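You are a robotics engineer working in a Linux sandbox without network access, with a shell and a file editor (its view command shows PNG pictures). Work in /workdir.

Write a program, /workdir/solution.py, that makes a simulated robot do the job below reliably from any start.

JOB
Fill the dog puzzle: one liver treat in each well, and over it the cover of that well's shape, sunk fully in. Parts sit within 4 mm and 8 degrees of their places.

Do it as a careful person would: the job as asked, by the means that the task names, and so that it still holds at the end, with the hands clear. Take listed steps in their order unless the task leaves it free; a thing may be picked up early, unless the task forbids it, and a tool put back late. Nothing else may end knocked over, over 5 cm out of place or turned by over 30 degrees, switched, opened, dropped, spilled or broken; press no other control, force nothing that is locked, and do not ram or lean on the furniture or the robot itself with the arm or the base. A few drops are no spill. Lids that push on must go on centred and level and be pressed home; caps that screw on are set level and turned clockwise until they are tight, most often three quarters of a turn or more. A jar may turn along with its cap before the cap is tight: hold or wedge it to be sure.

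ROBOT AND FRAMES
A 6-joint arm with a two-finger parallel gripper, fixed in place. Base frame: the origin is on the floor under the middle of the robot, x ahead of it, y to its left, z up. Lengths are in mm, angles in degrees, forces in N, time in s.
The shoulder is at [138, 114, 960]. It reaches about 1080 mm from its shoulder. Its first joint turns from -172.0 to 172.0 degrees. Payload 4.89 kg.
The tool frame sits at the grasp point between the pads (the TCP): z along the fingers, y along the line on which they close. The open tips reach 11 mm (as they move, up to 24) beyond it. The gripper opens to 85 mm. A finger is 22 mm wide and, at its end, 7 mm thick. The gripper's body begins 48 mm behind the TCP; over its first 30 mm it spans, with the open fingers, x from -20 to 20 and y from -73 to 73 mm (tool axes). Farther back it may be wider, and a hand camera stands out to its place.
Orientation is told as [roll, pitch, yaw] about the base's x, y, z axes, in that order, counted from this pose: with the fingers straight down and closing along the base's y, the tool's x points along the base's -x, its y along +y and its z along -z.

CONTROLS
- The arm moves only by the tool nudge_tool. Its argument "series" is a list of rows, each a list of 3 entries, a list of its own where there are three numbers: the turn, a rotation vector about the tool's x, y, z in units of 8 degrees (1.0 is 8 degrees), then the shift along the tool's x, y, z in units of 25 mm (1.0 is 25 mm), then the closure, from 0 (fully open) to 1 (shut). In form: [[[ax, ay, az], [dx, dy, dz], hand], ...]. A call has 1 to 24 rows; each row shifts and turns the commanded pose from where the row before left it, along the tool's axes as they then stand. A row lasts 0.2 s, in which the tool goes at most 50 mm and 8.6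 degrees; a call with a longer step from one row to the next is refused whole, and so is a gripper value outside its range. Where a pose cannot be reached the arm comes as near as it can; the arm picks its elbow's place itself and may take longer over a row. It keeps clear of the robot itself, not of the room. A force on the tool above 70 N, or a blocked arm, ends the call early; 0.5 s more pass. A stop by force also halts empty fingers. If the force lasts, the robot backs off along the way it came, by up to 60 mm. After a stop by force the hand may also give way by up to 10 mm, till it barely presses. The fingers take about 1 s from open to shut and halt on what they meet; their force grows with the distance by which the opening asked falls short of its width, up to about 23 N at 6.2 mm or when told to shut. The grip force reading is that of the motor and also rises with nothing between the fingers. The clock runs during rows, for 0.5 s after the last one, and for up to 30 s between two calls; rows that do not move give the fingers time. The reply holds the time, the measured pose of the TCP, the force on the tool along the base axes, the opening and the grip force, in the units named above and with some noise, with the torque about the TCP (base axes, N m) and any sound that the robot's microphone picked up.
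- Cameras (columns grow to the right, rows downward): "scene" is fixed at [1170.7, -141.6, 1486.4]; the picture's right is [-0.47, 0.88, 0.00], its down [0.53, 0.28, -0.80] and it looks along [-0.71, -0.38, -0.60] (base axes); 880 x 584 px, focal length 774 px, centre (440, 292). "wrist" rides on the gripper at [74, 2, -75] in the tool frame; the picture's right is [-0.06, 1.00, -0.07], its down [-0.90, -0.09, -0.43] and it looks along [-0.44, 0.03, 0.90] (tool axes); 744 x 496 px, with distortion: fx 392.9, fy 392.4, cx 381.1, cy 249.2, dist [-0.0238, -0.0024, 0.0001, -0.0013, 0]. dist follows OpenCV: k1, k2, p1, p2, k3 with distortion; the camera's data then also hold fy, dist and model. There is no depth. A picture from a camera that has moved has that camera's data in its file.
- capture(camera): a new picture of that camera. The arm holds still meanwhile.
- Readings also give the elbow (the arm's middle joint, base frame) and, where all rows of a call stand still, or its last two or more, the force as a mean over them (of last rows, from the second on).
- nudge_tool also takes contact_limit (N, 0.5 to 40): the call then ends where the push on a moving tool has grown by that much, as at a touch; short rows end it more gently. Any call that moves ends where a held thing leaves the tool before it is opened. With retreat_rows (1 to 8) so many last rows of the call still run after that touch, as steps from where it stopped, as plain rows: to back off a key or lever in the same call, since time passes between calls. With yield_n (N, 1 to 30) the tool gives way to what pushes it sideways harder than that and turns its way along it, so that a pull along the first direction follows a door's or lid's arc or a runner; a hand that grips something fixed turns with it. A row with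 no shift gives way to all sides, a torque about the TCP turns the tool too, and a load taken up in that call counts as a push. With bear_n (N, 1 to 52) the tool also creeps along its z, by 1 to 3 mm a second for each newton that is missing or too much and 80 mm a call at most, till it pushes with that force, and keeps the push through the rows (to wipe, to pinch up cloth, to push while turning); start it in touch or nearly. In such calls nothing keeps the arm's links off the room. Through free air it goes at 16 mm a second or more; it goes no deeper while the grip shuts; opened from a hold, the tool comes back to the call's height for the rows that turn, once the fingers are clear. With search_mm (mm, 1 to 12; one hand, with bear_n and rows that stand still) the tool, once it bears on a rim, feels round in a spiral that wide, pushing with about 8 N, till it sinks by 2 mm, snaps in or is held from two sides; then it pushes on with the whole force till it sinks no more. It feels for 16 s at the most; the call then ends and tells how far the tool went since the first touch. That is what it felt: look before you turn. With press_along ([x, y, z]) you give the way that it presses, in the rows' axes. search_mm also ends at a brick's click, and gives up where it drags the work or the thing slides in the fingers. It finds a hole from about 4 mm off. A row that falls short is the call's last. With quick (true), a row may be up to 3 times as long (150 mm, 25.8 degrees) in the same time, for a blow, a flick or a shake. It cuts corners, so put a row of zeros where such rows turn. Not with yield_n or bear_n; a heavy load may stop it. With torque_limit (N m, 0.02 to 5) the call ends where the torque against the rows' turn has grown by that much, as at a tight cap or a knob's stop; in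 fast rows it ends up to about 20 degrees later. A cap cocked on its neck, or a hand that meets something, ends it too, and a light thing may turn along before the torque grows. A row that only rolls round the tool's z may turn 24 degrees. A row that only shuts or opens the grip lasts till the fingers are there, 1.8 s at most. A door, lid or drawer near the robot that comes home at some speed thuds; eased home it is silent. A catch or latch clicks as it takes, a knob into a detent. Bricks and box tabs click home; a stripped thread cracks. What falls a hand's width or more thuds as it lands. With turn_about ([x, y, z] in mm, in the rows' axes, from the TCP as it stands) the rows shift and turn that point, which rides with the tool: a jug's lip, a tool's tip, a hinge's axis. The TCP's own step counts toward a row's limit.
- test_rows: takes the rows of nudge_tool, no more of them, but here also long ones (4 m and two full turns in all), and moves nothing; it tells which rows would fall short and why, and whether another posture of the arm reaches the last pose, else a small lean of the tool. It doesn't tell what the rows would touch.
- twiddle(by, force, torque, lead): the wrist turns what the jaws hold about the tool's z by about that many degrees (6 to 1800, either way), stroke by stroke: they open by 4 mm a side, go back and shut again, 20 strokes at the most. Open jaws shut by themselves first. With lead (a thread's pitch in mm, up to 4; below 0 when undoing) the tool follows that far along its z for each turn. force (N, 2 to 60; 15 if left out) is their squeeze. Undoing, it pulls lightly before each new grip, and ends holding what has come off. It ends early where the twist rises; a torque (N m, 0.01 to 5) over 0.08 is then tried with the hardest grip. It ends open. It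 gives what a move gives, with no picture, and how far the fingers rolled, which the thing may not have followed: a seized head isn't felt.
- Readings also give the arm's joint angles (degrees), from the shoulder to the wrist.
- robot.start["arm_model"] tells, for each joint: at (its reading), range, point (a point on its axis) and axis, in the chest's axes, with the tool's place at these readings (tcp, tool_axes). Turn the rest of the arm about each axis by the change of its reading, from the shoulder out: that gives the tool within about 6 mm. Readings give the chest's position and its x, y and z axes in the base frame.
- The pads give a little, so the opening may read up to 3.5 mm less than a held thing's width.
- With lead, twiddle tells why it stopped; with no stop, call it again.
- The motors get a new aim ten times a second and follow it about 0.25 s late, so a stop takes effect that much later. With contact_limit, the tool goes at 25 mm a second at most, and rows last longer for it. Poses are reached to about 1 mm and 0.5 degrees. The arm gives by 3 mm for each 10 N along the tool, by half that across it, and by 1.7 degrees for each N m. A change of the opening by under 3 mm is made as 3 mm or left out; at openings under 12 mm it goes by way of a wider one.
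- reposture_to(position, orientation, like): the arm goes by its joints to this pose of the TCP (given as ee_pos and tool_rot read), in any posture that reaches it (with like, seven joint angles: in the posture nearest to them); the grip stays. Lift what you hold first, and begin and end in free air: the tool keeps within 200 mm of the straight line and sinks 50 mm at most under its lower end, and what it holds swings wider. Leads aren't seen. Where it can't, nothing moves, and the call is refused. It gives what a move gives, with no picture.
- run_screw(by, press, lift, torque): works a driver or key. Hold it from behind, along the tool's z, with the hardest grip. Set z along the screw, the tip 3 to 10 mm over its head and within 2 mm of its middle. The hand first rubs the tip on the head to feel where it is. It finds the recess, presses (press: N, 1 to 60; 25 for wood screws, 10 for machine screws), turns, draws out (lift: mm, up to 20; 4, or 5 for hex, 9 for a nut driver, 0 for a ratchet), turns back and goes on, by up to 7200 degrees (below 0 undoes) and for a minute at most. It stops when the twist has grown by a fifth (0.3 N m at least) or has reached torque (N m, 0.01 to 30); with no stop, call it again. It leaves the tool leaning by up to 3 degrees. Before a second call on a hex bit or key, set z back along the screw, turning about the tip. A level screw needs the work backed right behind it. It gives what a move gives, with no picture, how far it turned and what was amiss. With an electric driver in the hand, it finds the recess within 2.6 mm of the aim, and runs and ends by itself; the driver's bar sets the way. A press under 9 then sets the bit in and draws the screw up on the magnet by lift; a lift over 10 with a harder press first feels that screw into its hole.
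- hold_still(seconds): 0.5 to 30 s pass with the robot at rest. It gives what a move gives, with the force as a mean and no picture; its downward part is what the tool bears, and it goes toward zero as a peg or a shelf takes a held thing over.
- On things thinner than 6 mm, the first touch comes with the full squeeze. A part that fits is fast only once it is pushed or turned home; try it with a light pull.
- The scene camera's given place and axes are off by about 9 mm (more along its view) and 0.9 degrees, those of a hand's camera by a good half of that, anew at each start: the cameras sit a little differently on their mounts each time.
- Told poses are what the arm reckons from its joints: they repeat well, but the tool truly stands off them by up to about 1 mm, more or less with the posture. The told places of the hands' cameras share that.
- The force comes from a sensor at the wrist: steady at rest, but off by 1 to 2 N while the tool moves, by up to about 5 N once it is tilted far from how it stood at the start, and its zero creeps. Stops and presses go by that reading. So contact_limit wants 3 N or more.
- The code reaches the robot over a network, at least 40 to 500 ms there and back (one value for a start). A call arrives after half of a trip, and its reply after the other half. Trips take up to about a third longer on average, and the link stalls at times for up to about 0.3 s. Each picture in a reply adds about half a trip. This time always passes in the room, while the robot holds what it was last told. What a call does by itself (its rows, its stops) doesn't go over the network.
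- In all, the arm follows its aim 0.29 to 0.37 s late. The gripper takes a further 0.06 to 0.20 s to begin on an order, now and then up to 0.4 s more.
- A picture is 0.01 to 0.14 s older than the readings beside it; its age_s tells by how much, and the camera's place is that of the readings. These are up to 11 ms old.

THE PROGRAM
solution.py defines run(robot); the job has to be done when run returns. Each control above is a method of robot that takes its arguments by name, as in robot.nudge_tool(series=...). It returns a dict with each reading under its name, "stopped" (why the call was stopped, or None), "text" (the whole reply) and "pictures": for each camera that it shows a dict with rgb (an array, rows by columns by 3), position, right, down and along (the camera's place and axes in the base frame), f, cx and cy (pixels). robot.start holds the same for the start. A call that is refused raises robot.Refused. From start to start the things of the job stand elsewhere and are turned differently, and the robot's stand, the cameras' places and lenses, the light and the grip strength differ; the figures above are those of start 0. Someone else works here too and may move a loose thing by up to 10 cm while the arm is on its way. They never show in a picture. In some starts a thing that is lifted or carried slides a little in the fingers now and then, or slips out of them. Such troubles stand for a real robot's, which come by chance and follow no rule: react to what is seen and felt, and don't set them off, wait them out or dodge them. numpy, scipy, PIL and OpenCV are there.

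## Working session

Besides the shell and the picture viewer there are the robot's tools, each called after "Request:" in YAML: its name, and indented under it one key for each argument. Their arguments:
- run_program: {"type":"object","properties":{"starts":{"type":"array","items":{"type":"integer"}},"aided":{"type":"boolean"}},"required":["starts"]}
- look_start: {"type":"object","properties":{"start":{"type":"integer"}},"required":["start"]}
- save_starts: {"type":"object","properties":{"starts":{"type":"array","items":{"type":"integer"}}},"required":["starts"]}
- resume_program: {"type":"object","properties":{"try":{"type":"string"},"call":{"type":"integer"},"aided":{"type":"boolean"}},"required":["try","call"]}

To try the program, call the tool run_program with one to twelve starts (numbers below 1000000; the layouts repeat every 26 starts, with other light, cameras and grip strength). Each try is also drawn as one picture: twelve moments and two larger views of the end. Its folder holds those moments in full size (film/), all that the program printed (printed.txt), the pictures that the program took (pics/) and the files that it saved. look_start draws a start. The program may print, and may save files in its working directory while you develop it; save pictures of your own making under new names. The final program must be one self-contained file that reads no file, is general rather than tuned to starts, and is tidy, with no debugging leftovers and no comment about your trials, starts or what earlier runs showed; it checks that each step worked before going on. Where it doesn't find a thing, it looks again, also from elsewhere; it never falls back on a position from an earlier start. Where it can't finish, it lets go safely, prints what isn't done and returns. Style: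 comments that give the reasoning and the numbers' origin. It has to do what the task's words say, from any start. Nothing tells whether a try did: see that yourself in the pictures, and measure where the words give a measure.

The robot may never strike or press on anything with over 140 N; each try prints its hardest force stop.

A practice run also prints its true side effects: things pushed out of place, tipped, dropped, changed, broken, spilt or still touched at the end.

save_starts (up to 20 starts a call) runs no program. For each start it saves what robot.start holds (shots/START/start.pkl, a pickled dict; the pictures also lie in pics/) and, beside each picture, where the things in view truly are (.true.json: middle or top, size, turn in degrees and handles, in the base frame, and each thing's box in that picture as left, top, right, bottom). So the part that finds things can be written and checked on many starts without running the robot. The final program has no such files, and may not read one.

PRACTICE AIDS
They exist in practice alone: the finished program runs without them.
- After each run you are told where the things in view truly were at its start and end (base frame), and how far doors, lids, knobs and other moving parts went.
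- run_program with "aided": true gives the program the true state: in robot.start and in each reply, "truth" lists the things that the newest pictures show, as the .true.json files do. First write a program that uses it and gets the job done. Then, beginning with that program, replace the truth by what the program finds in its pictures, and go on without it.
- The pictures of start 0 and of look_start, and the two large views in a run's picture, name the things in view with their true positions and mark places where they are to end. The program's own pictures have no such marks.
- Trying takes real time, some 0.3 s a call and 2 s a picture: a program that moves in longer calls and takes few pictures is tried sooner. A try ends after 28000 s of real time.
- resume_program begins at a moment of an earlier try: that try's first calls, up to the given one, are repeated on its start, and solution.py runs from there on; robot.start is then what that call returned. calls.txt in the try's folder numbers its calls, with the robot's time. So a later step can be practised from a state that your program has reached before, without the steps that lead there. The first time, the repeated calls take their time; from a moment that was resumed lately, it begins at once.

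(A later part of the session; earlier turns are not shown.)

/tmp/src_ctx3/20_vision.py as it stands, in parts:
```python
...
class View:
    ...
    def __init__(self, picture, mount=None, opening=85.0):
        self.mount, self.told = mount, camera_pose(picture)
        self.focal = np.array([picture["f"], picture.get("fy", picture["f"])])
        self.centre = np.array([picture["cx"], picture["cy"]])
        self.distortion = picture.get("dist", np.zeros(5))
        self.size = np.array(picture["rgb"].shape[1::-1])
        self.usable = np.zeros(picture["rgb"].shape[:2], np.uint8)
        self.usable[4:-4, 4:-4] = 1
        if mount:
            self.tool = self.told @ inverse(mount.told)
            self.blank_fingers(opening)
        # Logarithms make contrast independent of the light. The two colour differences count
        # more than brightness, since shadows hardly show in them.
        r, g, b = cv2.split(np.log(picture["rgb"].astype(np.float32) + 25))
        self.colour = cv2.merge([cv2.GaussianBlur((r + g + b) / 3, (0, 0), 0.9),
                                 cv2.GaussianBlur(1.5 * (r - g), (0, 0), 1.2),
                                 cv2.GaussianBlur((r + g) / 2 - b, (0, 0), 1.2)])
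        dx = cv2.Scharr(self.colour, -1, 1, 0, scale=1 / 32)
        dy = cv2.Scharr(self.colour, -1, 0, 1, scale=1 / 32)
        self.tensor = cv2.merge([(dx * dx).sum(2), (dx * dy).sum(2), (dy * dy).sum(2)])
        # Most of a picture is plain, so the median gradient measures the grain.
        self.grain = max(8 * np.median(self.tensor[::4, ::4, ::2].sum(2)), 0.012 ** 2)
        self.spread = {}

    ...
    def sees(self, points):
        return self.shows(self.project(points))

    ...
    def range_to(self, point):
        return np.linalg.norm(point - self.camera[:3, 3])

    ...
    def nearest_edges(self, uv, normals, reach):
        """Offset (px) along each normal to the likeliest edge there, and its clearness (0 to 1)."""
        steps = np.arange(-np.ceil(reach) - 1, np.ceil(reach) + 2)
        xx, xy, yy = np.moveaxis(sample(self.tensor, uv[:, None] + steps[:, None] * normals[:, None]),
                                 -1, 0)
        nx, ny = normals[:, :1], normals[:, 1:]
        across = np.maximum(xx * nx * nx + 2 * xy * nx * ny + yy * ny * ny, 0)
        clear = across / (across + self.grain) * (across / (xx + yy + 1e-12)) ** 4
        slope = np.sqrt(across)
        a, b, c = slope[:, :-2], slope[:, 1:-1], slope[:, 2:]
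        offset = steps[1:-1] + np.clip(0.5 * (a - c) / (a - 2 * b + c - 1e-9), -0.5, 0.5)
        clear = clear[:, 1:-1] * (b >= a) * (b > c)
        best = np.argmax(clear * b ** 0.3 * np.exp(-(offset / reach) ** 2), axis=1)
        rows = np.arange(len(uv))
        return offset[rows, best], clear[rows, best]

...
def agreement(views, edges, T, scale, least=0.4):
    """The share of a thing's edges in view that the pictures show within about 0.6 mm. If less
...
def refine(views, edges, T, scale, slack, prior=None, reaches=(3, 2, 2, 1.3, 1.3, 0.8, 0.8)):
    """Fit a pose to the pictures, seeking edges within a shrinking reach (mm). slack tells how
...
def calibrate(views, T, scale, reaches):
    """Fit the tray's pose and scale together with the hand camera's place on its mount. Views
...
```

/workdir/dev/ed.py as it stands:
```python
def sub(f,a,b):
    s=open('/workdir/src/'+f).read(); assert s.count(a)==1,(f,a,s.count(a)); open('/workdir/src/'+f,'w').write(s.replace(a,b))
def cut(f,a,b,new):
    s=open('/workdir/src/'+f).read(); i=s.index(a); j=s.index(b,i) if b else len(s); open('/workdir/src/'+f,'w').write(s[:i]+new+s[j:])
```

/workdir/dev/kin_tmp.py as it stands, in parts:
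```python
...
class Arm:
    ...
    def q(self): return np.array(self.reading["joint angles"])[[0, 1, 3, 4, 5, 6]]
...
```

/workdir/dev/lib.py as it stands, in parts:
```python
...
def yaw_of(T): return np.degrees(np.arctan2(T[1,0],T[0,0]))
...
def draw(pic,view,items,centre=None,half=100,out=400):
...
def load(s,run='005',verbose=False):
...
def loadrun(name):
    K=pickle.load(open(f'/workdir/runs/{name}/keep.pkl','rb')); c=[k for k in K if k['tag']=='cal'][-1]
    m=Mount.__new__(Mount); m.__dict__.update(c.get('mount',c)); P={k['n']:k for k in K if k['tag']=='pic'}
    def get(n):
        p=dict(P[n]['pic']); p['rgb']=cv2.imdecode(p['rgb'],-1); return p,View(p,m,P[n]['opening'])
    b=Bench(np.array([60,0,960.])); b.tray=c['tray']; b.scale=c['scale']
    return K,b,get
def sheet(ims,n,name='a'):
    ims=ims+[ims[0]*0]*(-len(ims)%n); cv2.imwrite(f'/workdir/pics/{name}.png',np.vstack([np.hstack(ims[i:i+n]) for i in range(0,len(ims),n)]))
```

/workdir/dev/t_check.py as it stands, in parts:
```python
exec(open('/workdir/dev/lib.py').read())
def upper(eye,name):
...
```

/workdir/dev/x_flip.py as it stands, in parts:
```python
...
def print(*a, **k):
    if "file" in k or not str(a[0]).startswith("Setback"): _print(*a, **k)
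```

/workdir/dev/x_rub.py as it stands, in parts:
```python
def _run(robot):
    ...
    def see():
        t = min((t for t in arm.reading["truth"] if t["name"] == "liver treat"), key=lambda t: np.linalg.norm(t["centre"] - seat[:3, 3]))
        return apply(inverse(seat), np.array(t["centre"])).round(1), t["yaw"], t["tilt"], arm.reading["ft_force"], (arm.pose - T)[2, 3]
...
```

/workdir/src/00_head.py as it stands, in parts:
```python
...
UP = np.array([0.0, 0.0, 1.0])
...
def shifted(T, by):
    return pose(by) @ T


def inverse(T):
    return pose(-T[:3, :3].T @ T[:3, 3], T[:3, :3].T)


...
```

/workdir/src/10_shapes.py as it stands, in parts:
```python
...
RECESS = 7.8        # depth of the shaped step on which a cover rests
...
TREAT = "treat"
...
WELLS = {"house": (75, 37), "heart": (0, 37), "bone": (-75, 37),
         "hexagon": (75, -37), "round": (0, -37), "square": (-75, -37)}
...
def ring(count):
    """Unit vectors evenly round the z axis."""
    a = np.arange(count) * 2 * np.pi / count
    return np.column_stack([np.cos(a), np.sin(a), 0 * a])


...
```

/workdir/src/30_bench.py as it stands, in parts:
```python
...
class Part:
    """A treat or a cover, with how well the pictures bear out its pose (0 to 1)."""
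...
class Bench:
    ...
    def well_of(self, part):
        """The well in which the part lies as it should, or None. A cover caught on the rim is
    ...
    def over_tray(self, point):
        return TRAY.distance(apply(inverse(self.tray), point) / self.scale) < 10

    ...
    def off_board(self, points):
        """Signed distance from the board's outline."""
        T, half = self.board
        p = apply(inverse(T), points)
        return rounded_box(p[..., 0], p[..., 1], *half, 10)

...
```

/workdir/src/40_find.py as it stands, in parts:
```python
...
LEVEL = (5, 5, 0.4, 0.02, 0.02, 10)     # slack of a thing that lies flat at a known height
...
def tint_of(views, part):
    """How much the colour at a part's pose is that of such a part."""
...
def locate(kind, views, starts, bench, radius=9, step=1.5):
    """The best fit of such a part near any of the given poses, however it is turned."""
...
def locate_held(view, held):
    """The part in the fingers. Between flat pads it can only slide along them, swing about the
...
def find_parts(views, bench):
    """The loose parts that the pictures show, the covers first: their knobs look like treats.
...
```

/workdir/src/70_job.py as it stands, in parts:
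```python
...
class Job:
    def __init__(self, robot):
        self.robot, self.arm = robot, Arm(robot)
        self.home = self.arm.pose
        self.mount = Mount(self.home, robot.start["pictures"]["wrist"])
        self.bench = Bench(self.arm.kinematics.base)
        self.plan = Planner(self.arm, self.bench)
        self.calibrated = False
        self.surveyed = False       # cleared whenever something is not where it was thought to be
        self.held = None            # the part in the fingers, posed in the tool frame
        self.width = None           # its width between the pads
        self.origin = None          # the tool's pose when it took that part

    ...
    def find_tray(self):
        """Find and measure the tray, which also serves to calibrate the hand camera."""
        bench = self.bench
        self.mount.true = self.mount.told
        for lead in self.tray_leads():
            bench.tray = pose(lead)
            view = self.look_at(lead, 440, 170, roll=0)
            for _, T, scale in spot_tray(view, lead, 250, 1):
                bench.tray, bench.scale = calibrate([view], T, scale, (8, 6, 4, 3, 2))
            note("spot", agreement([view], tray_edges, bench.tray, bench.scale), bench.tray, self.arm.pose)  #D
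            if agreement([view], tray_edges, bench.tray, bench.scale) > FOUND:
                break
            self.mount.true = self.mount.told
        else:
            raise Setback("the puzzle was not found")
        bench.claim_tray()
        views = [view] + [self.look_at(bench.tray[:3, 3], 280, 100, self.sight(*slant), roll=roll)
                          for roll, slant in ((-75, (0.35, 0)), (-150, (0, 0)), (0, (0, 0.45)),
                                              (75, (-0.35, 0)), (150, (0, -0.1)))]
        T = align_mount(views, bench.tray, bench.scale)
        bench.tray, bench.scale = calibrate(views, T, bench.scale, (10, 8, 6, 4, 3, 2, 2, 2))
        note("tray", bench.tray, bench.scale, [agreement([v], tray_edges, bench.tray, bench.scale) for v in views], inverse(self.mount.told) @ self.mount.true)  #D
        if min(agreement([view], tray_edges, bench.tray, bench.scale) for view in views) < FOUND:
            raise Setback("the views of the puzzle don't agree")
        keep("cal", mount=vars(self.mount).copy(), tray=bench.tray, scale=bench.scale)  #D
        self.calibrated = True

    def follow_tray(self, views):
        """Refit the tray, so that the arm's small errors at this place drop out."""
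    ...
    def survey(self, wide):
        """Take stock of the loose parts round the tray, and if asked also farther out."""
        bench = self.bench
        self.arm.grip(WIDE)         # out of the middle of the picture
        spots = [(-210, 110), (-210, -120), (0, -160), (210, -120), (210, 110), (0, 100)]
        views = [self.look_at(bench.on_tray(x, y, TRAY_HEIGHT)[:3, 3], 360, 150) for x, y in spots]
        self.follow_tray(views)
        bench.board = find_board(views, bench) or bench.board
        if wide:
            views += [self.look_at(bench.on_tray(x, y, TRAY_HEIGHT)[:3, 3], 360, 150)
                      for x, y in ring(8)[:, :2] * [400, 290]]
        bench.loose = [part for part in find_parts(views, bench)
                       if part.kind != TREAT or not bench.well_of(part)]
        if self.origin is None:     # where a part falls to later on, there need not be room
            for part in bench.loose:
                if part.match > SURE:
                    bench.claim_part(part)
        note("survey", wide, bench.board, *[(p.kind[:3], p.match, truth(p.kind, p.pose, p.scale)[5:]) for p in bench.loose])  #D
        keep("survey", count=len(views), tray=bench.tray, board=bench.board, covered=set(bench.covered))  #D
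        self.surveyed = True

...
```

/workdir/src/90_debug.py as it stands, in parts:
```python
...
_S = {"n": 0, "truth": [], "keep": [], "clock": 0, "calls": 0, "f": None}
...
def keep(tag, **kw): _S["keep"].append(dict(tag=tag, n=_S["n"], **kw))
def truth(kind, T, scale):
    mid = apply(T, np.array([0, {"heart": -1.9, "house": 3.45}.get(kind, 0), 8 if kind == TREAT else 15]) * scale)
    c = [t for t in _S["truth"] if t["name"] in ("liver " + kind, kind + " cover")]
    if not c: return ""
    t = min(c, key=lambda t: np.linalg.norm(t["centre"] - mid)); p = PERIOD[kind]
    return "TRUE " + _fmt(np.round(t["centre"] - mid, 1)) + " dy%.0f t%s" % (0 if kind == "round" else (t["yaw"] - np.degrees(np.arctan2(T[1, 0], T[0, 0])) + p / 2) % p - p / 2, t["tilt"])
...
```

```bash
cd /workdir/dev && cat > t_sig.py <<'E'
exec(open('/workdir/dev/lib.py').read())
src=open('/workdir/src/20_vision.py').read()
def variant(s1,s2,g,floor):
    s=src.replace('(0, 0), 0.9)','(0, 0), %g)'%s1).replace('(0, 0), 1.2)','(0, 0), %g)'%s2).replace('max(8 * np.median','max(%g * np.median'%g).replace('0.012 ** 2','%g ** 2'%floor)
    exec(s,globals())
runs=sys.argv[1].split(','); R={r:loadrun(r) for r in runs}
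for var in eval(sys.argv[2]):
    variant(*var); print(var)
    for r in runs:
        K,b,get=R[r]; P={k['n']:k for k in K if k['tag']=='pic'}
        for k in [k for k in K if k['tag']=='survey'][:3 if r.endswith('63') else 1]:
            b.tray=k['tray']; b.board=k['board']; b.covered=k['covered']
            ns=range(k['n']-k['count']+1,k['n']+1); V=[get(n)[1] for n in ns]
            T=[t for n in ns for t in P[n]['truth']]
            good={0:[],1:[]};bad={0:[],1:[]}
            for p in find_parts(V,b):
                if p.kind==TREAT and b.over_tray(p.middle): continue
                d=min([np.linalg.norm((t['centre']-p.middle)[:2]) for t in T if t['name'] in('liver '+p.kind,p.kind+' cover')]+[99])
                (good if d<9 else bad)[p.kind==TREAT].append(int(p.match*100))
            print(' ',r[9:],'g%.4f'%np.sqrt(V[0].grain),'tray %d'%(100*agreement(V,b.tray_edges,b.tray,b.scale)),good[0],bad[0][:2],good[1],bad[1][:3],flush=True)
E
(python3 t_sig.py 025_start63,027_start193,024_start57,027_start105 "[(.9,1.2,8,.012),(1.2,1.8,8,.009)]" > /tmp/a.txt &
python3 t_sig.py 025_start63,027_start193,024_start57,027_start105 "[(.9,1.8,8,.009),(1.5,2.2,8,.007)]" > /tmp/b.txt; wait); cat /tmp/a.txt /tmp/b.txt
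```

```text
(0.9, 1.2, 8, 0.012)
  63 g0.0342 tray 71 [62, 60, 58, 58, 55, 53] [] [64, 62, 58, 37, 33] [35]
  63 g0.0356 tray 68 [62, 61, 58, 56, 55, 54] [] [60, 41, 39] [33]
  63 g0.0361 tray 69 [65, 59, 58, 57, 57, 57] [] [42, 39] []
  193 g0.0187 tray 42 [74, 55, 54, 53, 48, 42] [31, 25] [70, 60, 59, 56, 47, 44] [44, 43, 36]
  57 g0.0263 tray 72 [73, 62, 62, 61, 59, 52] [] [73, 71, 71, 68, 60, 59] [51, 46, 37]
  105 g0.0326 tray 74 [70, 68, 64, 61, 60, 58] [] [72, 68, 67, 66, 66, 62] [33, 30]
(1.2, 1.8, 8, 0.009)
  63 g0.0191 tray 70 [59, 58, 57, 56, 55, 53] [] [62, 60, 54, 34] [30]
  63 g0.0209 tray 66 [62, 59, 57, 55, 54, 53] [] [54, 37, 36] [33, 32]
  63 g0.0198 tray 68 [63, 58, 57, 57, 56, 54] [] [36, 30] [37]
  193 g0.0132 tray 37 [72, 48, 48, 45, 45, 38] [31, 31] [66, 56, 55, 52, 41, 36] [40, 37, 36]
  57 g0.0170 tray 69 [71, 58, 57, 57, 53, 48] [35, 21] [70, 70, 69, 65, 55, 54] [48, 48, 37]
  105 g0.0200 tray 71 [67, 62, 62, 60, 59, 58] [] [75, 69, 64, 64, 62, 61] [33]
(0.9, 1.8, 8, 0.009)
  63 g0.0291 tray 73 [63, 60, 59, 58, 56, 55] [] [65, 62, 57, 36, 31] [36]
  63 g0.0306 tray 69 [63, 61, 60, 56, 55, 55] [] [60, 39, 38] [33]
  63 g0.0305 tray 70 [66, 60, 59, 59, 59, 56] [] [40, 39] [35]
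  193 g0.0165 tray 42 [74, 53, 52, 49, 48, 42] [31, 29] [65, 58, 58, 56, 53, 44] [44, 44, 34]
  57 g0.0231 tray 73 [74, 62, 60, 59, 58, 50] [35, 28] [70, 69, 65, 63, 59, 57] [50, 47, 37]
  105 g0.0286 tray 75 [69, 68, 66, 62, 59, 58] [] [71, 67, 65, 64, 62, 60] [33, 32]
(1.5, 2.2, 8, 0.007)
  63 g0.0189 tray 72 [61, 60, 57, 56, 55, 54] [] [64, 60, 53, 35, 33] [36]
  63 g0.0208 tray 69 [62, 61, 59, 56, 55, 53] [] [55, 37, 35] [31]
  63 g0.0196 tray 71 [66, 59, 59, 57, 57, 56] [] [36, 34] [36]
  193 g0.0129 tray 38 [74, 49, 49, 48, 46, 39] [31, 31] [62, 54, 53, 52, 47, 38] [41, 40, 33]
  57 g0.0169 tray 71 [73, 58, 56, 55, 53, 47] [36, 23] [67, 66, 63, 61, 53, 48] [48, 37, 30]
  105 g0.0201 tray 73 [69, 64, 64, 60, 59, 59] [] [69, 68, 64, 62, 59, 57] [33]
```

```bash
cd /workdir/dev && head -12 ../runs/027_start193/log.txt | cut -c1-900; cat > t_x.py <<'E'
exec(open('/workdir/dev/lib.py').read())
K,b,get=loadrun('027_start193'); ims=[]
k=[k for k in K if k['tag']=='survey'][0]
for n in range(8,14):
    p,v=get(n); T=refine([v],tray_edges,k['tray'],b.scale,LEVEL,reaches=(6,4,3,2,1,1))
    print(n,p.get('age_s'),p['f'],p['dist'],p.get('model'),agreement([v],tray_edges,k['tray'],b.scale,least=.05),agreement([v],tray_edges,T,b.scale,least=.05),fmt(inverse(k['tray'])@T))
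    ims.append(cv2.resize(draw(p,v,[(tray_edges,k['tray'],b.scale)]),None,fx=.7,fy=.7,interpolation=cv2.INTER_AREA))
sheet(ims,3)
E
python3 t_x.py
```

```text
   5 c3 p2 spot 0.87 <445.0 -606.2 804.5 y163.1 t0.0> <396.4 -583.6 1226.2 y105.2 t9.9>
  32 c14 p7 tray <447.7 -609.8 804.2 y163.3 t0.0> 0.93 [0.87 0.91 0.91 0.90 0.91 0.91] <2.2 4.4 0.2 y-0.2 t0.3>
  54 c27 p13 track 0.90 <1.1 0.6 -0.0 y-0.1 t0.0> [0.18 0.06]
  54 c27 p13 survey False [<452.7 -596.2 773.5 y178.7 t0.0> [254.00 128.00]] [bon 0.74 [-1.00 1.10 -1.40] dy-0 t0] [hou 0.55 [-0.40 -2.50 -3.00] dy-1 t0] [hex 0.54 [-0.10 -1.00 2.00] dy-0 t0] [hea 0.53 [0.00 -0.70 -0.50] dy-0 t0] [squ 0.48 [1.20 -1.30 -2.00] dy1 t0] [rou 0.43 [0.60 0.10 0.20] dy0 t0] [squ 0.31 [625.40 140.00 5.30] dy-18 t0] [rou 0.26 [255.70 75.60 3.90] dy0 t0] [squ 0.24 [505.20 146.10 5.00] dy-12 t0] [rou 0.23 [164.50 61.90 5.70] dy0 t0] [squ 0.21 [412.30 -389.60 4.60] dy-15 t0] [rou 0.16 [184.40 143.00 5.40] dy0 t0] [tre 0.71 [-0.20 -0.70 1.00] dy-6 t0] [tre 0.61 [0.00 1.60 1.20] dy-1 t0] [tre 0.59 [-0.80 -0.50 1.00] dy-1 t0] [tre 0.56 [-0.70 1.60 1.20] dy-8 t0] [tre 0.48 [0.80 2.50 1.20] dy-10 t0] [tre 0.45 [-0.40 -1.60 1.30] dy4 t0] [tre 0.45 [39.60 -192.10 13.00] dy43 t0] [tre 0.44 [150.20 235.20 1.10] dy-14 t0] [tre 0.37 [70.30 230.50 1.00] dy-12 t0] [tre 0.37 [70.
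  66 c29 p14 track 0.93 <-0.6 -1.9 0.1 y0.1 t0.0> [0.00 0.00]
  66 c29 p14 pit house 0.31 TRUE [96.20 119.40 -3.70] dy-27 t0
  68 c31 p15 track 0.93 <-0.1 0.9 0.3 y-0.0 t0.0> [0.01 0.00]
  68 c31 p15 pit heart 0.30 TRUE [29.50 140.30 -4.00] dy-27 t0
  71 c33 p16 track 0.93 <-0.2 0.8 -0.2 y0.0 t0.0> [0.00 0.00]
  71 c33 p16 pit bone 0.32 TRUE [-37.30 161.10 -3.80] dy-27 t0
  74 c35 p17 track 0.90 <-0.3 -1.4 -0.1 y-0.0 t0.0> [0.02 0.00]
  74 c35 p17 pit hexagon 0.34 TRUE [75.90 53.80 -3.70] dy-27 t0
8 0.043 452.0 [ 0.04 -0.02  0.    0.    0.  ] radial 0.4089554710939876 0.8762240693975373 <-0.3 1.2 -0.3 y0.1 t0.0>
9 0.047 452.0 [ 0.04 -0.02  0.    0.    0.  ] radial 0.21805310974452993 0.8868262944563963 <-2.5 1.3 0.4 y0.0 t0.0>
10 0.043 452.0 [ 0.04 -0.02  0.    0.    0.  ] radial 0.31367916194045026 0.9213251547097634 <-2.8 -0.5 0.3 y0.1 t0.0>
11 0.022 452.0 [ 0.04 -0.02  0.    0.    0.  ] radial 0.170210478070979 0.8942087544825523 <-2.2 -2.3 0.2 y0.1 t0.0>
12 0.033 452.0 [ 0.04 -0.02  0.    0.    0.  ] radial 0.23504916247857757 0.9170753048060102 <0.1 -2.2 -0.1 y0.0 t0.0>
13 0.029 452.0 [ 0.04 -0.02  0.    0.    0.  ] radial 0.8845922761740757 0.8973684245034521 <0.2 0.0 -0.0 y0.1 t0.0>
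```

View /workdir/pics/a.png

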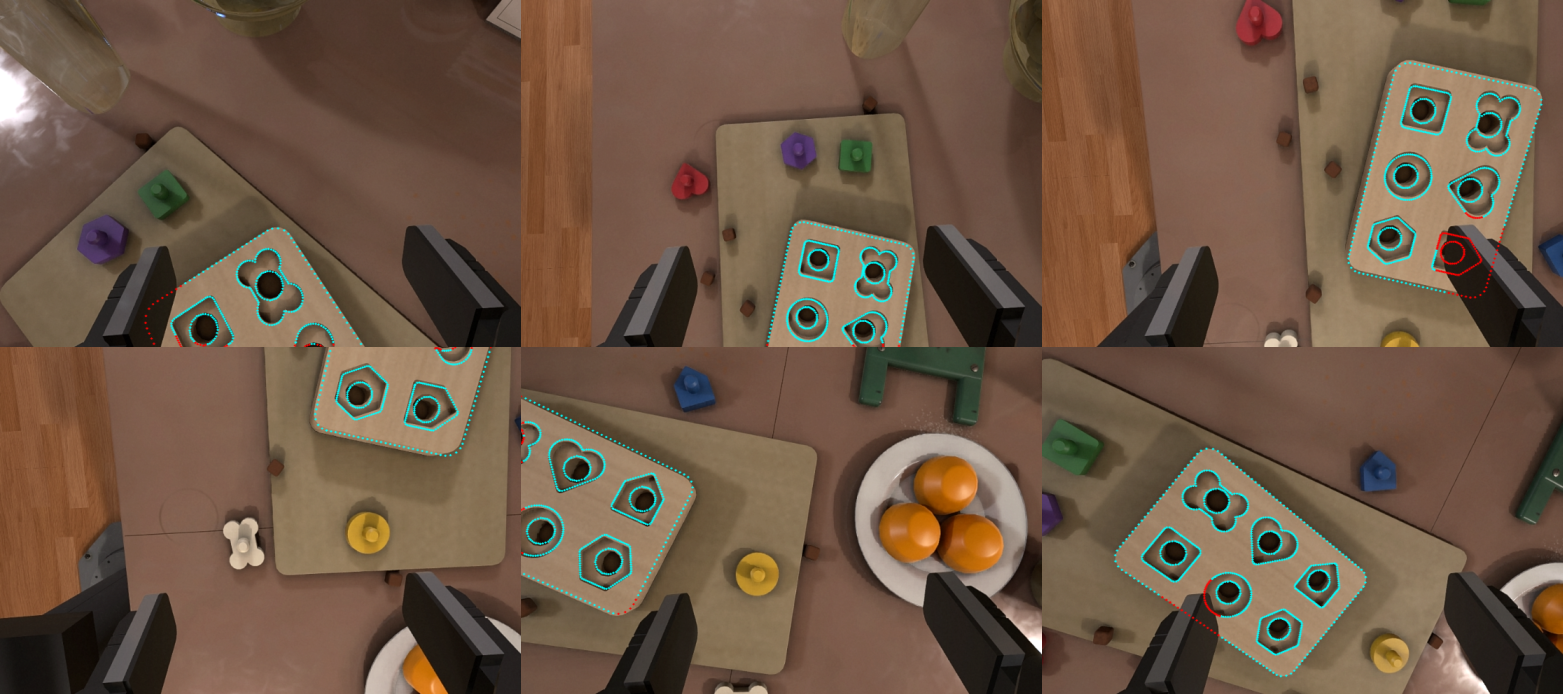

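```bash
cd /workdir/dev && cat > t_cal.py <<'E'
exec(open('/workdir/dev/lib.py').read())
for r in sorted(glob.glob('/workdir/runs/02[047]_*'))+sorted(glob.glob('/workdir/runs/025_*'))+sorted(glob.glob('/workdir/runs/019_*')):
    r=os.path.basename(r); K,b,get=loadrun(r)
    c=[k for k in K if k['tag']=='cal'][-1]; k=[k for k in K if k['tag']=='survey'][0]
    C=[get(n)[1] for n in range(c['n']-5,c['n']+1)]; V=[get(n)[1] for n in range(k['n']-5,k['n']+1)]
    W=[get(q['n'])[1] for q in K if q['tag']=='pit' and q['well'] in WELLS][1:12:2]
    def spread(V,T,s):
        d=np.array([(inverse(T)@refine([v],tray_edges,T,s,LEVEL,reaches=(6,4,3,2,1,1)))[:2,3] for v in V]); return np.linalg.norm(d,axis=1).max()
    m=C[0].mount; old=m.true.copy(); a=spread(V,c['tray'],b.scale),spread(W,c['tray'],b.scale)
    T,s=calibrate(C+V,c['tray'],b.scale,(6,4,3,2,2))
    print(r,[int(yaw_of(v.tool)) for v in C],'%.1f %.1f -> %.1f %.1f'%(*a,spread(V,T,s),spread(W,T,s)),fmt(inverse(old)@m.true),flush=True)
E
python3 t_cal.py; sed -n '/def viewpoint/,/^    def [a-u]/p' ../src/60_plan.py
```

```text
020_start28 [106, -164, -89, 119, 45, -30] 1.5 0.8 -> 0.5 0.4 <0.3 -0.2 0.3 y0.3 t0.1>
020_start30 [105, 179, -105, 104, 30, -44] 0.9 0.7 -> 0.3 0.5 <-0.3 0.1 -0.4 y0.2 t0.0>
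020_start33 [120, -165, -90, 120, 60, -30] 0.8 0.5 -> 0.3 0.4 <-0.3 0.2 -0.8 y0.0 t0.1>
020_start34 [104, 179, -89, 104, 45, -44] 1.2 0.7 -> 0.3 0.4 <0.7 -0.2 -0.3 y0.1 t0.2>
020_start35 [120, -165, -90, 119, 45, -30] 1.1 0.7 -> 0.4 0.5 <-0.3 -0.2 0.1 y0.2 t0.0>
020_start36 [120, -164, -73, 119, 44, -30] 1.7 0.9 -> 0.3 0.4 <0.2 -0.1 -0.1 y0.3 t0.1>
024_start55 [106, -164, -89, 119, 44, -29] 1.3 0.8 -> 0.2 0.3 <0.0 -0.2 0.6 y-0.3 t0.0>
024_start56 [89, -179, -105, 104, 30, -44] 0.5 0.2 -> 0.6 0.3 <-0.1 0.1 -0.2 y-0.1 t0.0>
024_start57 [105, -179, -106, 89, 15, -60] 1.0 0.6 -> 0.4 0.6 <0.3 0.1 -0.5 y-0.2 t0.0>
024_start58 [120, -165, -90, 119, 45, -29] 1.0 0.8 -> 0.4 0.6 <-0.4 0.4 -1.1 y-0.0 t0.1>
024_start61 [134, -165, -89, 119, 44, -29] 1.1 0.9 -> 0.1 0.6 <-0.5 0.5 -0.1 y-0.3 t0.2>
024_start62 [135, -150, -74, 119, 60, -30] 1.4 0.8 -> 0.3 0.5 <-0.0 0.2 0.3 y0.3 t0.1>
027_start105 [119, -149, -90, 135, 44, -31] 0.7 0.4 -> 0.3 0.2 <0.5 0.0 -0.5 y-0.1 t0.1>
027_start107 [120, -165, -73, 119, 45, -29] 1.3 0.6 -> 0.6 0.4 <-0.0 0.3 -0.4 y-0.0 t0.1>
027_start132 [120, -164, -90, 119, 44, -29] 1.4 0.9 -> 0.2 0.2 <0.2 0.1 -0.9 y0.3 t0.1>
027_start193 [105, -179, -89, 104, 29, -44] 2.4 1.2 -> 0.3 0.3 <0.0 -0.1 -0.2 y0.5 t0.1>
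025_start53 [134, -149, -74, 119, 44, -30] 1.1 0.6 -> 0.3 0.3 <0.3 -0.3 1.0 y0.0 t0.1>
025_start63 [119, -165, -90, 104, 45, -45] 0.6 0.4 -> 0.3 0.4 <0.1 0.1 -0.2 y0.1 t0.0>
019_start26 [105, -164, -89, 105, 30, -45] 2.7 1.0 -> 0.4 0.7 <0.2 0.1 -0.5 y0.4 t0.1>
019_start27 [120, -149, -75, 119, 45, -30] 1.2 0.6 -> 0.3 0.4 <0.1 0.5 -0.1 y-0.2 t0.1>
019_start31 [104, 179, -104, 104, 29, -59] 0.6 0.7 -> 0.4 0.5 <-0.1 -0.2 0.6 y-0.1 t0.0>
019_start36 [119, -164, -73, 119, 45, -30] 1.8 1.0 -> 0.2 0.5 <0.5 -0.2 -0.3 y0.4 t0.2>
019_start37 [105, 179, -90, 119, 44, -44] 1.9 1.0 -> 0.3 0.5 <-0.1 -0.2 -0.0 y-0.4 t0.1>
019_start38 [105, 179, -90, 104, 45, -45] 0.6 0.4 -> 0.3 0.4 <-0.1 0.1 0.6 y-0.0 t0.1>
    def viewpoint(self, mount, target, distance, radius, sight, held, like=None, roll=None):
        """A pose from which the camera sees a ball round the target: as far as may be along the
        given line of sight, and with the hand turned like a given pose or to a given roll."""
        ray = mount.ray(np.degrees(np.arcsin(radius / distance)))
        tilts = [np.eye(3)] + [turn(lean * axis) for lean in (10, 20, 32, 45, 58) for axis in ring(8)]
        upright = [leaning(yaw, 0) for yaw in range(0, 360, 15)]
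        if like is not None:
            upright.append(like[:3, :3])
        options = []
        for R, stretch in product((tilt @ R for tilt in tilts for R in upright), (1, 1.2, 1.5, 2.5)):
            T = pose(target - R @ (mount.true[:3, 3] + ray * distance * stretch), R)
            q = self.kinematics.joints(T)
            if q is not None:
                cost = (angle(R @ ray, sight) + 60 * (stretch - 1) + 0.3 * max(0, 26 - q[2])
                        + 0.05 * abs(q - self.arm.joints).max())
                cost += 0 if like is None else 0.6 * gap(T, like)[1]
                cost += 0 if roll is None else 0.5 * abs(q[5] - roll)
                options.append((cost, T))

        def further_cost(T):
            points, radii = self.body(T, self.arm.opening, held)
            if (points[:, 2] - radii).min() < self.bench.ceiling:
                return np.inf
            return 2 * self.bench.trespass(points, radii)

        return cheapest(options, further_cost)[1]

    def route(self, goal, held=None):
```

```bash
cd /workdir && python3 - <<'E'
exec(open('dev/ed.py').read())
f='src/70_job.py'
sub(f,"""        self.calibrated = False
""","""        self.calibrated = False
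        self.first_views = []       # those of the calibration, kept till the first survey
""")
sub(f,"        self.calibrated = True\n","        self.calibrated, self.first_views = True, views\n")
sub(f,"""        self.follow_tray(views)
        bench.board = find_board""","""        first_views, self.first_views = self.first_views, []
        self.follow_tray(views)
        if first_views:     # the tray now shows all over the picture, which settles the camera's roll
            bench.tray, bench.scale = calibrate(first_views + views, bench.tray, bench.scale,
                                                (6, 4, 3, 2, 2))
            keep("cal", mount=vars(self.mount).copy(), tray=bench.tray, scale=bench.scale)  #D
        bench.board = find_board""")
E
cd dev; cat >> lib.py <<'E'
def recal(K,b,get):
    c=[k for k in K if k['tag']=='cal']; k=[k for k in K if k['tag']=='survey'][0]
    if len(c)>1: return
    c=c[0]; old=c['tray']
    b.tray,b.scale=calibrate([get(n)[1] for n in list(range(c['n']-5,c['n']+1))+list(range(k['n']-5,k['n']+1))],c['tray'],b.scale,(6,4,3,2,2))
    for q in K:
        if q['tag']=='survey': q['tray']=b.tray
E
cat > t_false.py <<'E'
exec(open('/workdir/dev/lib.py').read())
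ims=[]
for r in sys.argv[2:]:
    K,b,get=loadrun(r); recal(K,b,get); P={k['n']:k for k in K if k['tag']=='pic'}
    S=[k for k in K if k['tag']=='survey']
    for k in (S[:1]+S[3:7] if r.endswith('63') else S[:1]):
        b.tray=k['tray']; b.board=k['board']; b.covered=k['covered']
        ns=range(k['n']-k['count']+1,k['n']+1); G=[get(n) for n in ns]; V=[g[1] for g in G]
        T=[t for n in ns for t in P[n]['truth']]; good=[];bad=[]
        for p in find_parts(V,b):
            if p.kind!=TREAT or b.over_tray(p.middle): continue
            d=min([np.linalg.norm((t['centre']-p.middle)[:2]) for t in T if t['name']=='liver treat']+[99])
            (good if d<9 else bad).append(int(100*p.match))
            if d>9 or p.match<.45:
                sh=sorted([g for g in G if g[1].sees(p.middle)],key=lambda g:g[1].range_to(p.middle))[:4]
                im=draw(*sh[0],[],p.middle,40,130); cv2.putText(im,'%s%d t%d b%d n%d'%('T' if d<9 else '',100*p.match,100*tint_of([g[1] for g in sh],p),b.off_board(p.middle),len(sh)),(2,12),0,.4,(0,255,255)); ims.append(im)
        print(r,good,bad,flush=True)
pickle.dump(ims,open('/tmp/f%s.pkl'%sys.argv[1],'wb'))
E
(python3 t_false.py 1 025_start63 027_start193 024_start57 027_start105 027_start107 027_start132 > /tmp/a.txt & python3 t_false.py 2 025_start53 024_start55 024_start56 024_start58 024_start61 024_start62 019_start26 019_start37 019_start38 020_start36 020_start35 020_start34 > /tmp/b.txt; wait); cat /tmp/a.txt /tmp/b.txt; python3 -c "
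from lib import *
sheet(pickle.load(open('/tmp/f1.pkl','rb'))+pickle.load(open('/tmp/f2.pkl','rb')),12)"
```

```text
025_start63 [64, 63, 58, 38, 34, 30] [34]
025_start63 [37, 35, 31] []
025_start63 [41] []
025_start63 [41] []
025_start63 [43] []
027_start193 [83, 82, 79, 70, 67, 60] [44, 43, 43, 39]
024_start57 [79, 78, 71, 71, 66, 58] [46, 37, 30]
027_start105 [72, 70, 70, 67, 65, 65] [33, 30]
027_start107 [78, 77, 75, 67, 65, 62] []
027_start132 [88, 85, 84, 84, 83, 82] [43, 38, 30]
025_start53 [76, 74, 73, 61, 59, 50] [32, 31]
024_start55 [84, 83, 81, 71, 69, 66] [42, 31, 31]
024_start56 [83, 82, 81, 81, 79, 73] [36, 36, 34]
024_start58 [78, 77, 75, 74, 69, 62] []
024_start61 [83, 82, 81, 81, 66, 64] [41, 34, 30]
024_start62 [87, 85, 83, 81, 76, 71] [44, 40, 34, 30]
019_start26 [87, 86, 86, 85, 81, 80] [34, 30]
019_start37 [83, 76, 75, 68, 59, 53] [39, 34, 34]
019_start38 [80, 78, 76, 74, 70, 65] [35, 32, 31, 31]
020_start36 [72, 70, 68, 62, 60, 52] [38, 30]
020_start35 [89, 89, 86, 85, 75, 73] [46, 36, 34, 34]
020_start34 [77, 72, 72, 71, 68, 64] [30]Traceback (most recent call last):
  File "<stdin>", line 3, in <module>
  File "<string>", line 2, in sub
FileNotFoundError: [Errno 2] No such file or directory: '/workdir/src/src/70_job.py'
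```

View /workdir/pics/a.png

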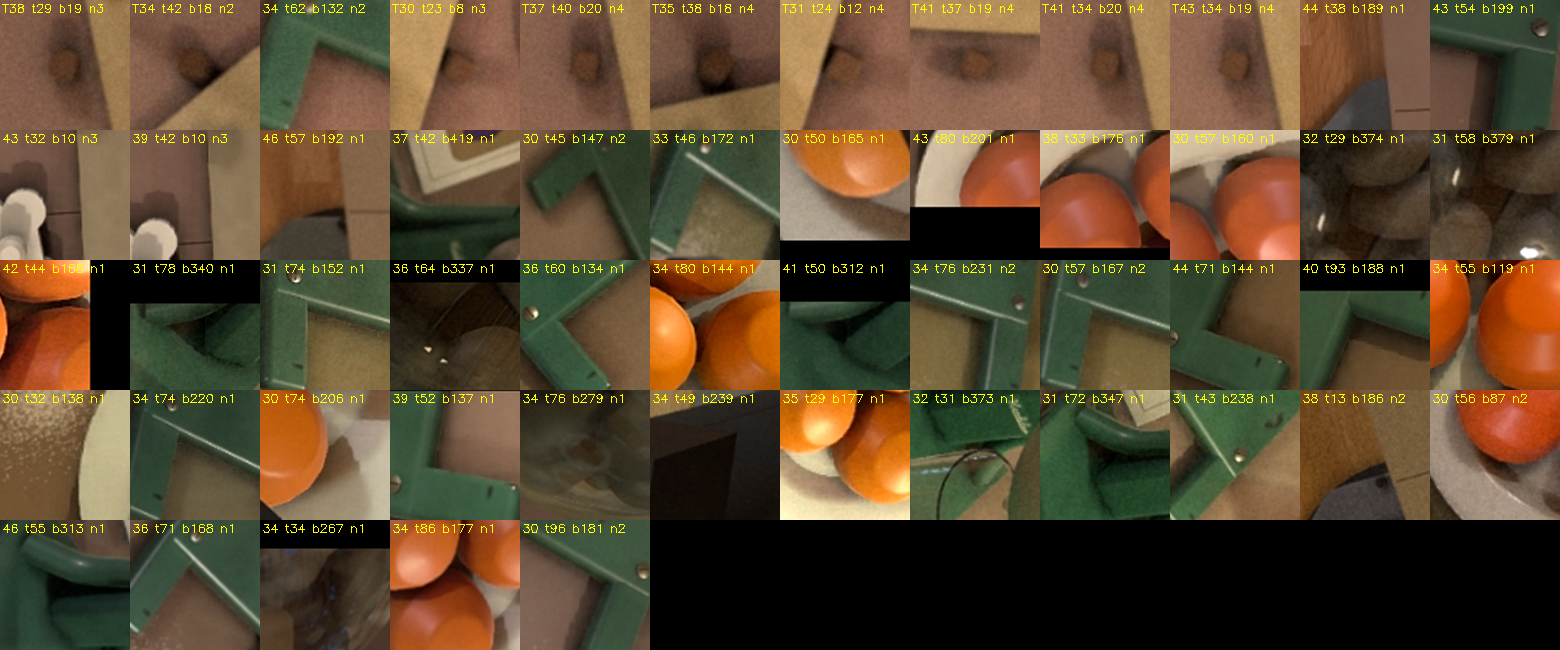

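```bash
cd /workdir && python3 - <<'E'
exec(open('dev/ed.py').read())
f='70_job.py'
sub(f,"""        self.calibrated = False
""","""        self.calibrated = False
        self.first_views = []       # those of the calibration, kept till the first survey
""")
sub(f,"        self.calibrated = True\n","        self.calibrated, self.first_views = True, views\n")
sub(f,"""        self.follow_tray(views)
        bench.board = find_board""","""        first_views, self.first_views = self.first_views, []
        self.follow_tray(views)
        if first_views:     # the tray now shows all over the picture, which settles the camera's roll
            bench.tray, bench.scale = calibrate(first_views + views, bench.tray, bench.scale,
                                                (6, 4, 3, 2, 2))
            keep("cal", mount=vars(self.mount).copy(), tray=bench.tray, scale=bench.scale)  #D
        bench.board = find_board""")
E
cd dev; cat > t_sig2.py <<'E'
exec(open('/workdir/dev/lib.py').read())
src=open('/workdir/src/20_vision.py').read()
def variant(s1,s2,g,e,w):
    s=src.replace('(0, 0), 0.9)','(0, 0), S1)').replace('(0, 0), 1.2)','(0, 0), %g)'%s2).replace('S1',str(s1)).replace('max(8 * np.median','max(%g * np.median'%g).replace('1e-12)) ** 4','1e-12)) ** %g'%e).replace('cv2.GaussianBlur((r + g) / 2 - b','cv2.GaussianBlur(%g*((r + g) / 2 - b)'%w)
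    exec(s,globals())
K,b,get=loadrun('025_start63'); P={k['n']:k for k in K if k['tag']=='pic'}
b.board=[k for k in K if k['tag']=='survey'][0]['board']
for var in eval(sys.argv[1]):
    variant(*var); tr=[];fa=[];rng=np.random.default_rng(0)
    for k in K:
        if k['tag']=='part' and k['n'] in (59,65,79,81,100,126,144,285):
            V=[get(n)[1] for n in range(k['n']-k['count']+1,k['n']+1)]
            tr.append(int(100*locate(TREAT,V,[k['pose']],b).match))
            fa.append(int(100*max(locate(TREAT,V,[shifted(k['pose'],32*d)],b).match for d in ring(5))))
    print(var,tr,np.mean(tr),fa,np.mean(fa),flush=True)
E
(python3 t_sig2.py "[(.9,1.2,8,4,1),(.9,1.2,4,4,1),(.9,1.2,2,4,1),(.9,1.2,8,2,1),(1.4,2,4,4,1)]" > /tmp/a.txt &
python3 t_sig2.py "[(1.4,2,8,4,1),(1.2,1.6,8,4,1),(1.4,2,8,4,2),(.9,1.8,8,4,2),(2,2.5,8,4,2)]" > /tmp/b.txt; wait); cat /tmp/a.txt /tmp/b.txt
```

```text
(0.9, 1.2, 8, 4, 1) [42, 36, 40, 36, 39, 41, 40, 44] 39.75 [19, 20, 20, 19, 17, 20, 19, 23] 19.625
(0.9, 1.2, 4, 4, 1) [49, 41, 47, 41, 46, 47, 46, 49] 45.75 [21, 21, 22, 21, 19, 21, 20, 25] 21.25
(0.9, 1.2, 2, 4, 1) [54, 44, 52, 45, 52, 52, 51, 53] 50.375 [22, 23, 24, 23, 22, 22, 21, 28] 23.125
(0.9, 1.2, 8, 2, 1) [48, 42, 47, 43, 46, 47, 46, 48] 45.875 [21, 21, 21, 21, 19, 21, 20, 24] 21.0
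(1.4, 2, 4, 4, 1) [51, 39, 50, 41, 45, 49, 49, 51] 46.875 [22, 22, 21, 21, 20, 21, 20, 27] 21.75
(1.4, 2, 8, 4, 1) [46, 36, 45, 37, 41, 44, 44, 47] 42.5 [21, 20, 20, 19, 19, 20, 19, 24] 20.25
(1.2, 1.6, 8, 4, 1) [45, 36, 44, 38, 42, 44, 44, 46] 42.375 [21, 20, 20, 19, 19, 20, 19, 24] 20.25
(1.4, 2, 8, 4, 2) [56, 41, 57, 43, 53, 55, 55, 52] 51.5 [20, 20, 20, 20, 19, 20, 19, 23] 20.125
(0.9, 1.8, 8, 4, 2) [53, 42, 52, 41, 48, 51, 51, 50] 48.5 [19, 20, 20, 19, 19, 20, 19, 23] 19.875
(2, 2.5, 8, 4, 2) [57, 38, 56, 40, 54, 55, 55, 53] 51.0 [21, 19, 20, 20, 19, 19, 19, 24] 20.125
```

```bash
cd /workdir/dev; cat > t_x.py <<'E'
exec(open('/workdir/dev/lib.py').read())
for r in '025_start63 027_start193 024_start57 027_start105 025_start53 020_start36 019_start37 024_start62'.split():
    K,b,get=loadrun(r); p,v=get(10)
    R,G,B=cv2.split(np.log(p['rgb'].astype(np.float32)+25)); c=cv2.merge([(R+G+B)/3,1.5*(R-G),(R+G)/2-B]); out=[]
    for s in (.9,1.2,1.8):
        d=cv2.GaussianBlur(c,(0,0),s); e=cv2.Scharr(d,-1,1,0,scale=1/32)**2+cv2.Scharr(d,-1,0,1,scale=1/32)**2
        out.append(1000*np.sqrt(np.median(e.reshape(-1,3),0)))
    print(r,*out)
E
python3 t_x.py; cat t_check.py
```

```text
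025_start63 [8.86 6.52 5.44] [6.94 4.79 4.05] [4.88 2.89 2.52]
027_start193 [5.4  3.57 2.7 ] [4.63 2.77 2.1 ] [3.81 1.9  1.45]
024_start57 [6.75 4.72 3.97] [5.56 3.57 2.99] [4.34 2.29 1.89]
027_start105 [7.55 5.69 4.61] [5.92 4.19 3.43] [4.16 2.55 2.13]
025_start53 [9.36 6.8  5.83] [7.35 4.97 4.35] [5.12 2.98 2.73]
020_start36 [10.81  7.93  7.13] [8.33 5.73 5.24] [5.63 3.33 3.19]
019_start37 [5.32 3.51 2.99] [4.52 2.68 2.3 ] [3.7  1.78 1.56]
024_start62 [6.06 3.96 3.79] [4.98 3.02 2.89] [3.91 2.02 1.93]
exec(open('/workdir/dev/lib.py').read())
def upper(eye,name):
    p,t=cover_edges(eye,name); k=p[:,2]>RECESS; return p[k],t[k]
for r in sys.argv[1:]:
    K,b,get=loadrun(r); L=[l.split() for l in open(f'/workdir/runs/{r}/log.txt')]
    n=int([l for l in L if l[3:6]==['check','bone','2']][-1][2][1:]); b.tray=[k for k in K if k['tag']=='after'][-1]['tray']; b.covered=set(WELLS); b.board=[k for k in K if k['tag']=='survey'][-1]['board']
    for ns in ((n-1,n),(3,6)):
        V=[get(i)[1] for i in ns]
        if ns[0]==3: b.tray=[k for k in K if k['tag']=='cal'][-1]['tray']
        b.tray=refine(V,b.tray_edges,b.tray,b.scale,LEVEL); o=[]
        for w in WELLS:
            seat=b.seat(w,w).pose; f=locate(w,V,[seat,shifted(seat,RECESS*UP)],b,radius=6)
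            o.append('%.2f/%.2f%s'%(f.match,agreement(V,lambda e:upper(e,w),f.pose,f.scale),'*' if b.well_of(f) else ' '))
        print(r[-2:],*o,end=' || ')
    print()
```

```bash
cd /workdir/dev; cat > t_sig3.py <<'E'
exec(open('/workdir/dev/lib.py').read())
src=open('/workdir/src/20_vision.py').read()
def variant(s2,g,w):
    s=src.replace('(0, 0), 1.2)','(0, 0), %g)'%s2).replace('max(8 * np.median','max(%g * np.median'%g).replace('cv2.Scharr(self.colour,','cv2.Scharr(self.colour*np.float32(%s),'%(w,))
    exec(s,globals())
for r in sys.argv[1].split(','):
  K,b,get=loadrun(r); recal(K,b,get); P={k['n']:k for k in K if k['tag']=='pic'}; S=[k for k in K if k['tag']=='survey'][0]; b.board=S['board']; tray=b.tray
  L=[l.split() for l in open(f'/workdir/runs/{r}/log.txt')]; nl=int([l for l in L if l[3:6]==['check','bone','2']][-1][2][1:])
  for var in eval(sys.argv[2]):
    variant(*var); b.covered=set(); b.tray=tray; M={0:[],1:[]}; E={0:[],1:[]}; H=[]
    for k in [k for k in K if k['tag']=='part' and k['count']==2 and not b.over_tray(k['pose'][:3,3])]:
        V=[get(n)[1] for n in range(k['n']-k['count']+1,k['n']+1)]; f=locate(k['kind'],V,[k['pose']],b,radius=4)
        _S['truth']=P[k['n']]['truth']; t=truth(f.kind,f.pose,f.scale)
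        if not t: continue
        e=np.array(t[6:t.index(']')].split(),float)
        if np.linalg.norm(e)<9: M[f.kind==TREAT].append(f.match); E[f.kind==TREAT].append([np.hypot(*e[:2]),e[2]])
    for k in [k for k in K if k['tag']=='held' and k['kind']!=TREAT][::2]:
        H.append(locate_held(get(k['n'])[1],Part(k['kind'],k['before'],b.scale)).match)
    ns=range(S['n']-5,S['n']+1); V=[get(n)[1] for n in ns]; T=[t for n in ns for t in P[n]['truth']]; good={0:[],1:[]};bad=[0]
    for p in find_parts(V,b):
        d=min([np.linalg.norm((t['centre']-p.middle)[:2]) for t in T if t['name'] in('liver '+p.kind,p.kind+' cover')]+[99])
        (good[p.kind==TREAT] if d<9 else bad).append(int(p.match*100))
    ta=agreement(V,b.tray_edges,b.tray,b.scale)
    b.covered=set(WELLS); V=[get(i)[1] for i in (nl-1,nl)]; b.tray=refine(V,b.tray_edges,[k for k in K if k['tag']=='after'][-1]['tray'],b.scale,LEVEL); o=''
    for w in WELLS:
        seat=b.seat(w,w).pose; f=locate(w,V,[seat,shifted(seat,RECESS*UP)],b,radius=6); o+='%d%s'%(100*f.match,' ' if b.well_of(f) else '!')
    print(r[9:],'tray %.2f cov %.2f %.2f'%(ta,min(M[0]),np.mean(M[0])),np.mean(E[0],0),'tre %.2f %.2f'%(min(M[1]),np.mean(M[1])),np.mean(E[1],0),'held %.2f %.2f'%(min(H),np.mean(H)),'sur',len(good[0]),good[0][-1],len(good[1]),good[1][-3:],max(bad),'|',o,flush=True)
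E
V="[(1.2,8,(1,1,1)),(1.6,6,(1,1.3,2)),(1.8,6,(1,1.5,2.5)),(1.4,5,(1,1,2))]"
(python3 t_sig3.py 025_start63,027_start193,027_start105 "$V" > /tmp/a.txt 2>&1 &
python3 t_sig3.py 025_start53,020_start36,019_start37 "$V" > /tmp/b.txt 2>&1; wait); cat /tmp/a.txt /tmp/b.txt
```

```text
63 tray 0.73 cov 0.61 0.66 [ 0.51 -0.77] tre 0.36 0.51 [0.48 0.42] held 0.49 0.64 sur 6 53 6 [38, 34, 30] 34 | 41!47 53 44 56 50 
63 tray 0.74 cov 0.62 0.69 [ 0.51 -0.79] tre 0.43 0.60 [0.51 0.44] held 0.53 0.67 sur 6 55 5 [60, 45, 41] 0 | 43!48 54 44 50 52 
63 tray 0.73 cov 0.62 0.69 [ 0.52 -0.79] tre 0.45 0.63 [0.52 0.45] held 0.54 0.67 sur 6 55 5 [60, 46, 42] 0 | 44 48 54 44 50 53 
63 tray 0.74 cov 0.63 0.70 [ 0.51 -0.81] tre 0.45 0.61 [0.53 0.45] held 0.54 0.67 sur 6 56 5 [58, 46, 43] 35 | 44!48 55 44 48 52 
193 tray 0.88 cov 0.77 0.80 [ 0.45 -0.47] tre 0.58 0.79 [0.56 0.57] held 0.65 0.73 sur 6 67 6 [70, 67, 60] 44 | 54 55 57 61 69 63 
193 tray 0.88 cov 0.77 0.80 [ 0.47 -0.47] tre 0.60 0.81 [0.55 0.58] held 0.64 0.73 sur 6 67 6 [78, 67, 61] 44 | 52 54 57 61 66 63 
193 tray 0.88 cov 0.77 0.80 [ 0.45 -0.47] tre 0.59 0.81 [0.54 0.58] held 0.63 0.72 sur 6 66 6 [78, 66, 61] 43 | 47 53 57 59 65 62 
193 tray 0.89 cov 0.78 0.81 [ 0.45 -0.48] tre 0.60 0.81 [0.55 0.58] held 0.64 0.73 sur 6 68 6 [77, 67, 62] 45 | 52 56 58 61 65 64 
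105 tray 0.78 cov 0.70 0.73 [ 0.89 -0.3 ] tre 0.71 0.75 [0.79 0.2 ] held 0.60 0.70 sur 6 58 6 [67, 65, 65] 33 | 61!47 60 55!61 48 
105 tray 0.79 cov 0.69 0.74 [ 0.92 -0.43] tre 0.75 0.80 [0.81 0.23] held 0.65 0.73 sur 6 61 6 [71, 71, 69] 34 | 62!48 62 53!57 50 
105 tray 0.79 cov 0.68 0.74 [ 0.9  -0.43] tre 0.76 0.81 [0.83 0.23] held 0.66 0.73 sur 6 61 6 [72, 71, 69] 35 | 62!48 62 52!57 50 
105 tray 0.79 cov 0.72 0.74 [ 0.92 -0.37] tre 0.75 0.79 [0.83 0.23] held 0.66 0.73 sur 6 62 6 [70, 68, 66] 34 | 62!47 63 52!55 51 
53 tray 0.80 cov 0.64 0.68 [ 0.62 -0.77] tre 0.57 0.70 [ 0.52 -0.76] held 0.58 0.66 sur 6 55 6 [61, 59, 50] 32 | 47 47 56 48 58 47 
53 tray 0.81 cov 0.66 0.71 [ 0.63 -0.79] tre 0.65 0.77 [ 0.53 -0.71] held 0.63 0.69 sur 6 59 6 [68, 65, 56] 34 | 49!47 59 48 59 48 
53 tray 0.81 cov 0.65 0.72 [ 0.63 -0.8 ] tre 0.67 0.78 [ 0.52 -0.7 ] held 0.64 0.69 sur 6 59 6 [69, 66, 57] 32 | 49!47 59 49!58 47 
53 tray 0.81 cov 0.67 0.72 [ 0.64 -0.81] tre 0.64 0.77 [ 0.53 -0.71] held 0.64 0.69 sur 6 59 6 [66, 65, 56] 34 | 50!48 60 48 56 48 
36 tray 0.80 cov 0.49 0.65 [ 0.76 -0.75] tre 0.66 0.73 [0.92 0.35] held 0.37 0.61 sur 6 57 6 [62, 60, 52] 38 | 41 50 47 49 55 57 
36 tray 0.81 cov 0.51 0.66 [ 0.75 -0.83] tre 0.68 0.77 [0.94 0.37] held 0.42 0.63 sur 6 58 6 [66, 64, 57] 41 | 45!51 51 48 54 58 
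36 tray 0.80 cov 0.49 0.66 [ 0.76 -0.8 ] tre 0.68 0.78 [0.93 0.38] held 0.43 0.64 sur 6 57 6 [67, 64, 57] 41 | 45!51 51 47 54 58 
36 tray 0.81 cov 0.50 0.67 [ 0.76 -0.85] tre 0.66 0.75 [0.94 0.37] held 0.43 0.64 sur 6 59 6 [65, 59, 52] 42 | 46!53 52 48 52 59 
37 tray 0.88 cov 0.77 0.79 [ 0.47 -0.62] tre 0.49 0.76 [ 0.45 -0.13] held 0.68 0.75 sur 6 67 6 [68, 59, 53] 39 | 51 52 58 63 67 60 
37 tray 0.88 cov 0.75 0.79 [ 0.46 -0.6 ] tre 0.51 0.77 [ 0.44 -0.12] held 0.67 0.76 sur 6 66 6 [68, 63, 54] 40 | 47 50 58 59 67 60 
37 tray 0.87 cov 0.74 0.78 [ 0.46 -0.58] tre 0.49 0.77 [ 0.44 -0.1 ] held 0.67 0.75 sur 6 65 6 [68, 64, 54] 38 | 46!50 58 59 66 60 
37 tray 0.88 cov 0.76 0.79 [ 0.47 -0.62] tre 0.51 0.77 [ 0.43 -0.1 ] held 0.68 0.76 sur 6 68 6 [68, 64, 54] 38 | 47 54 59 60 66 61 
```

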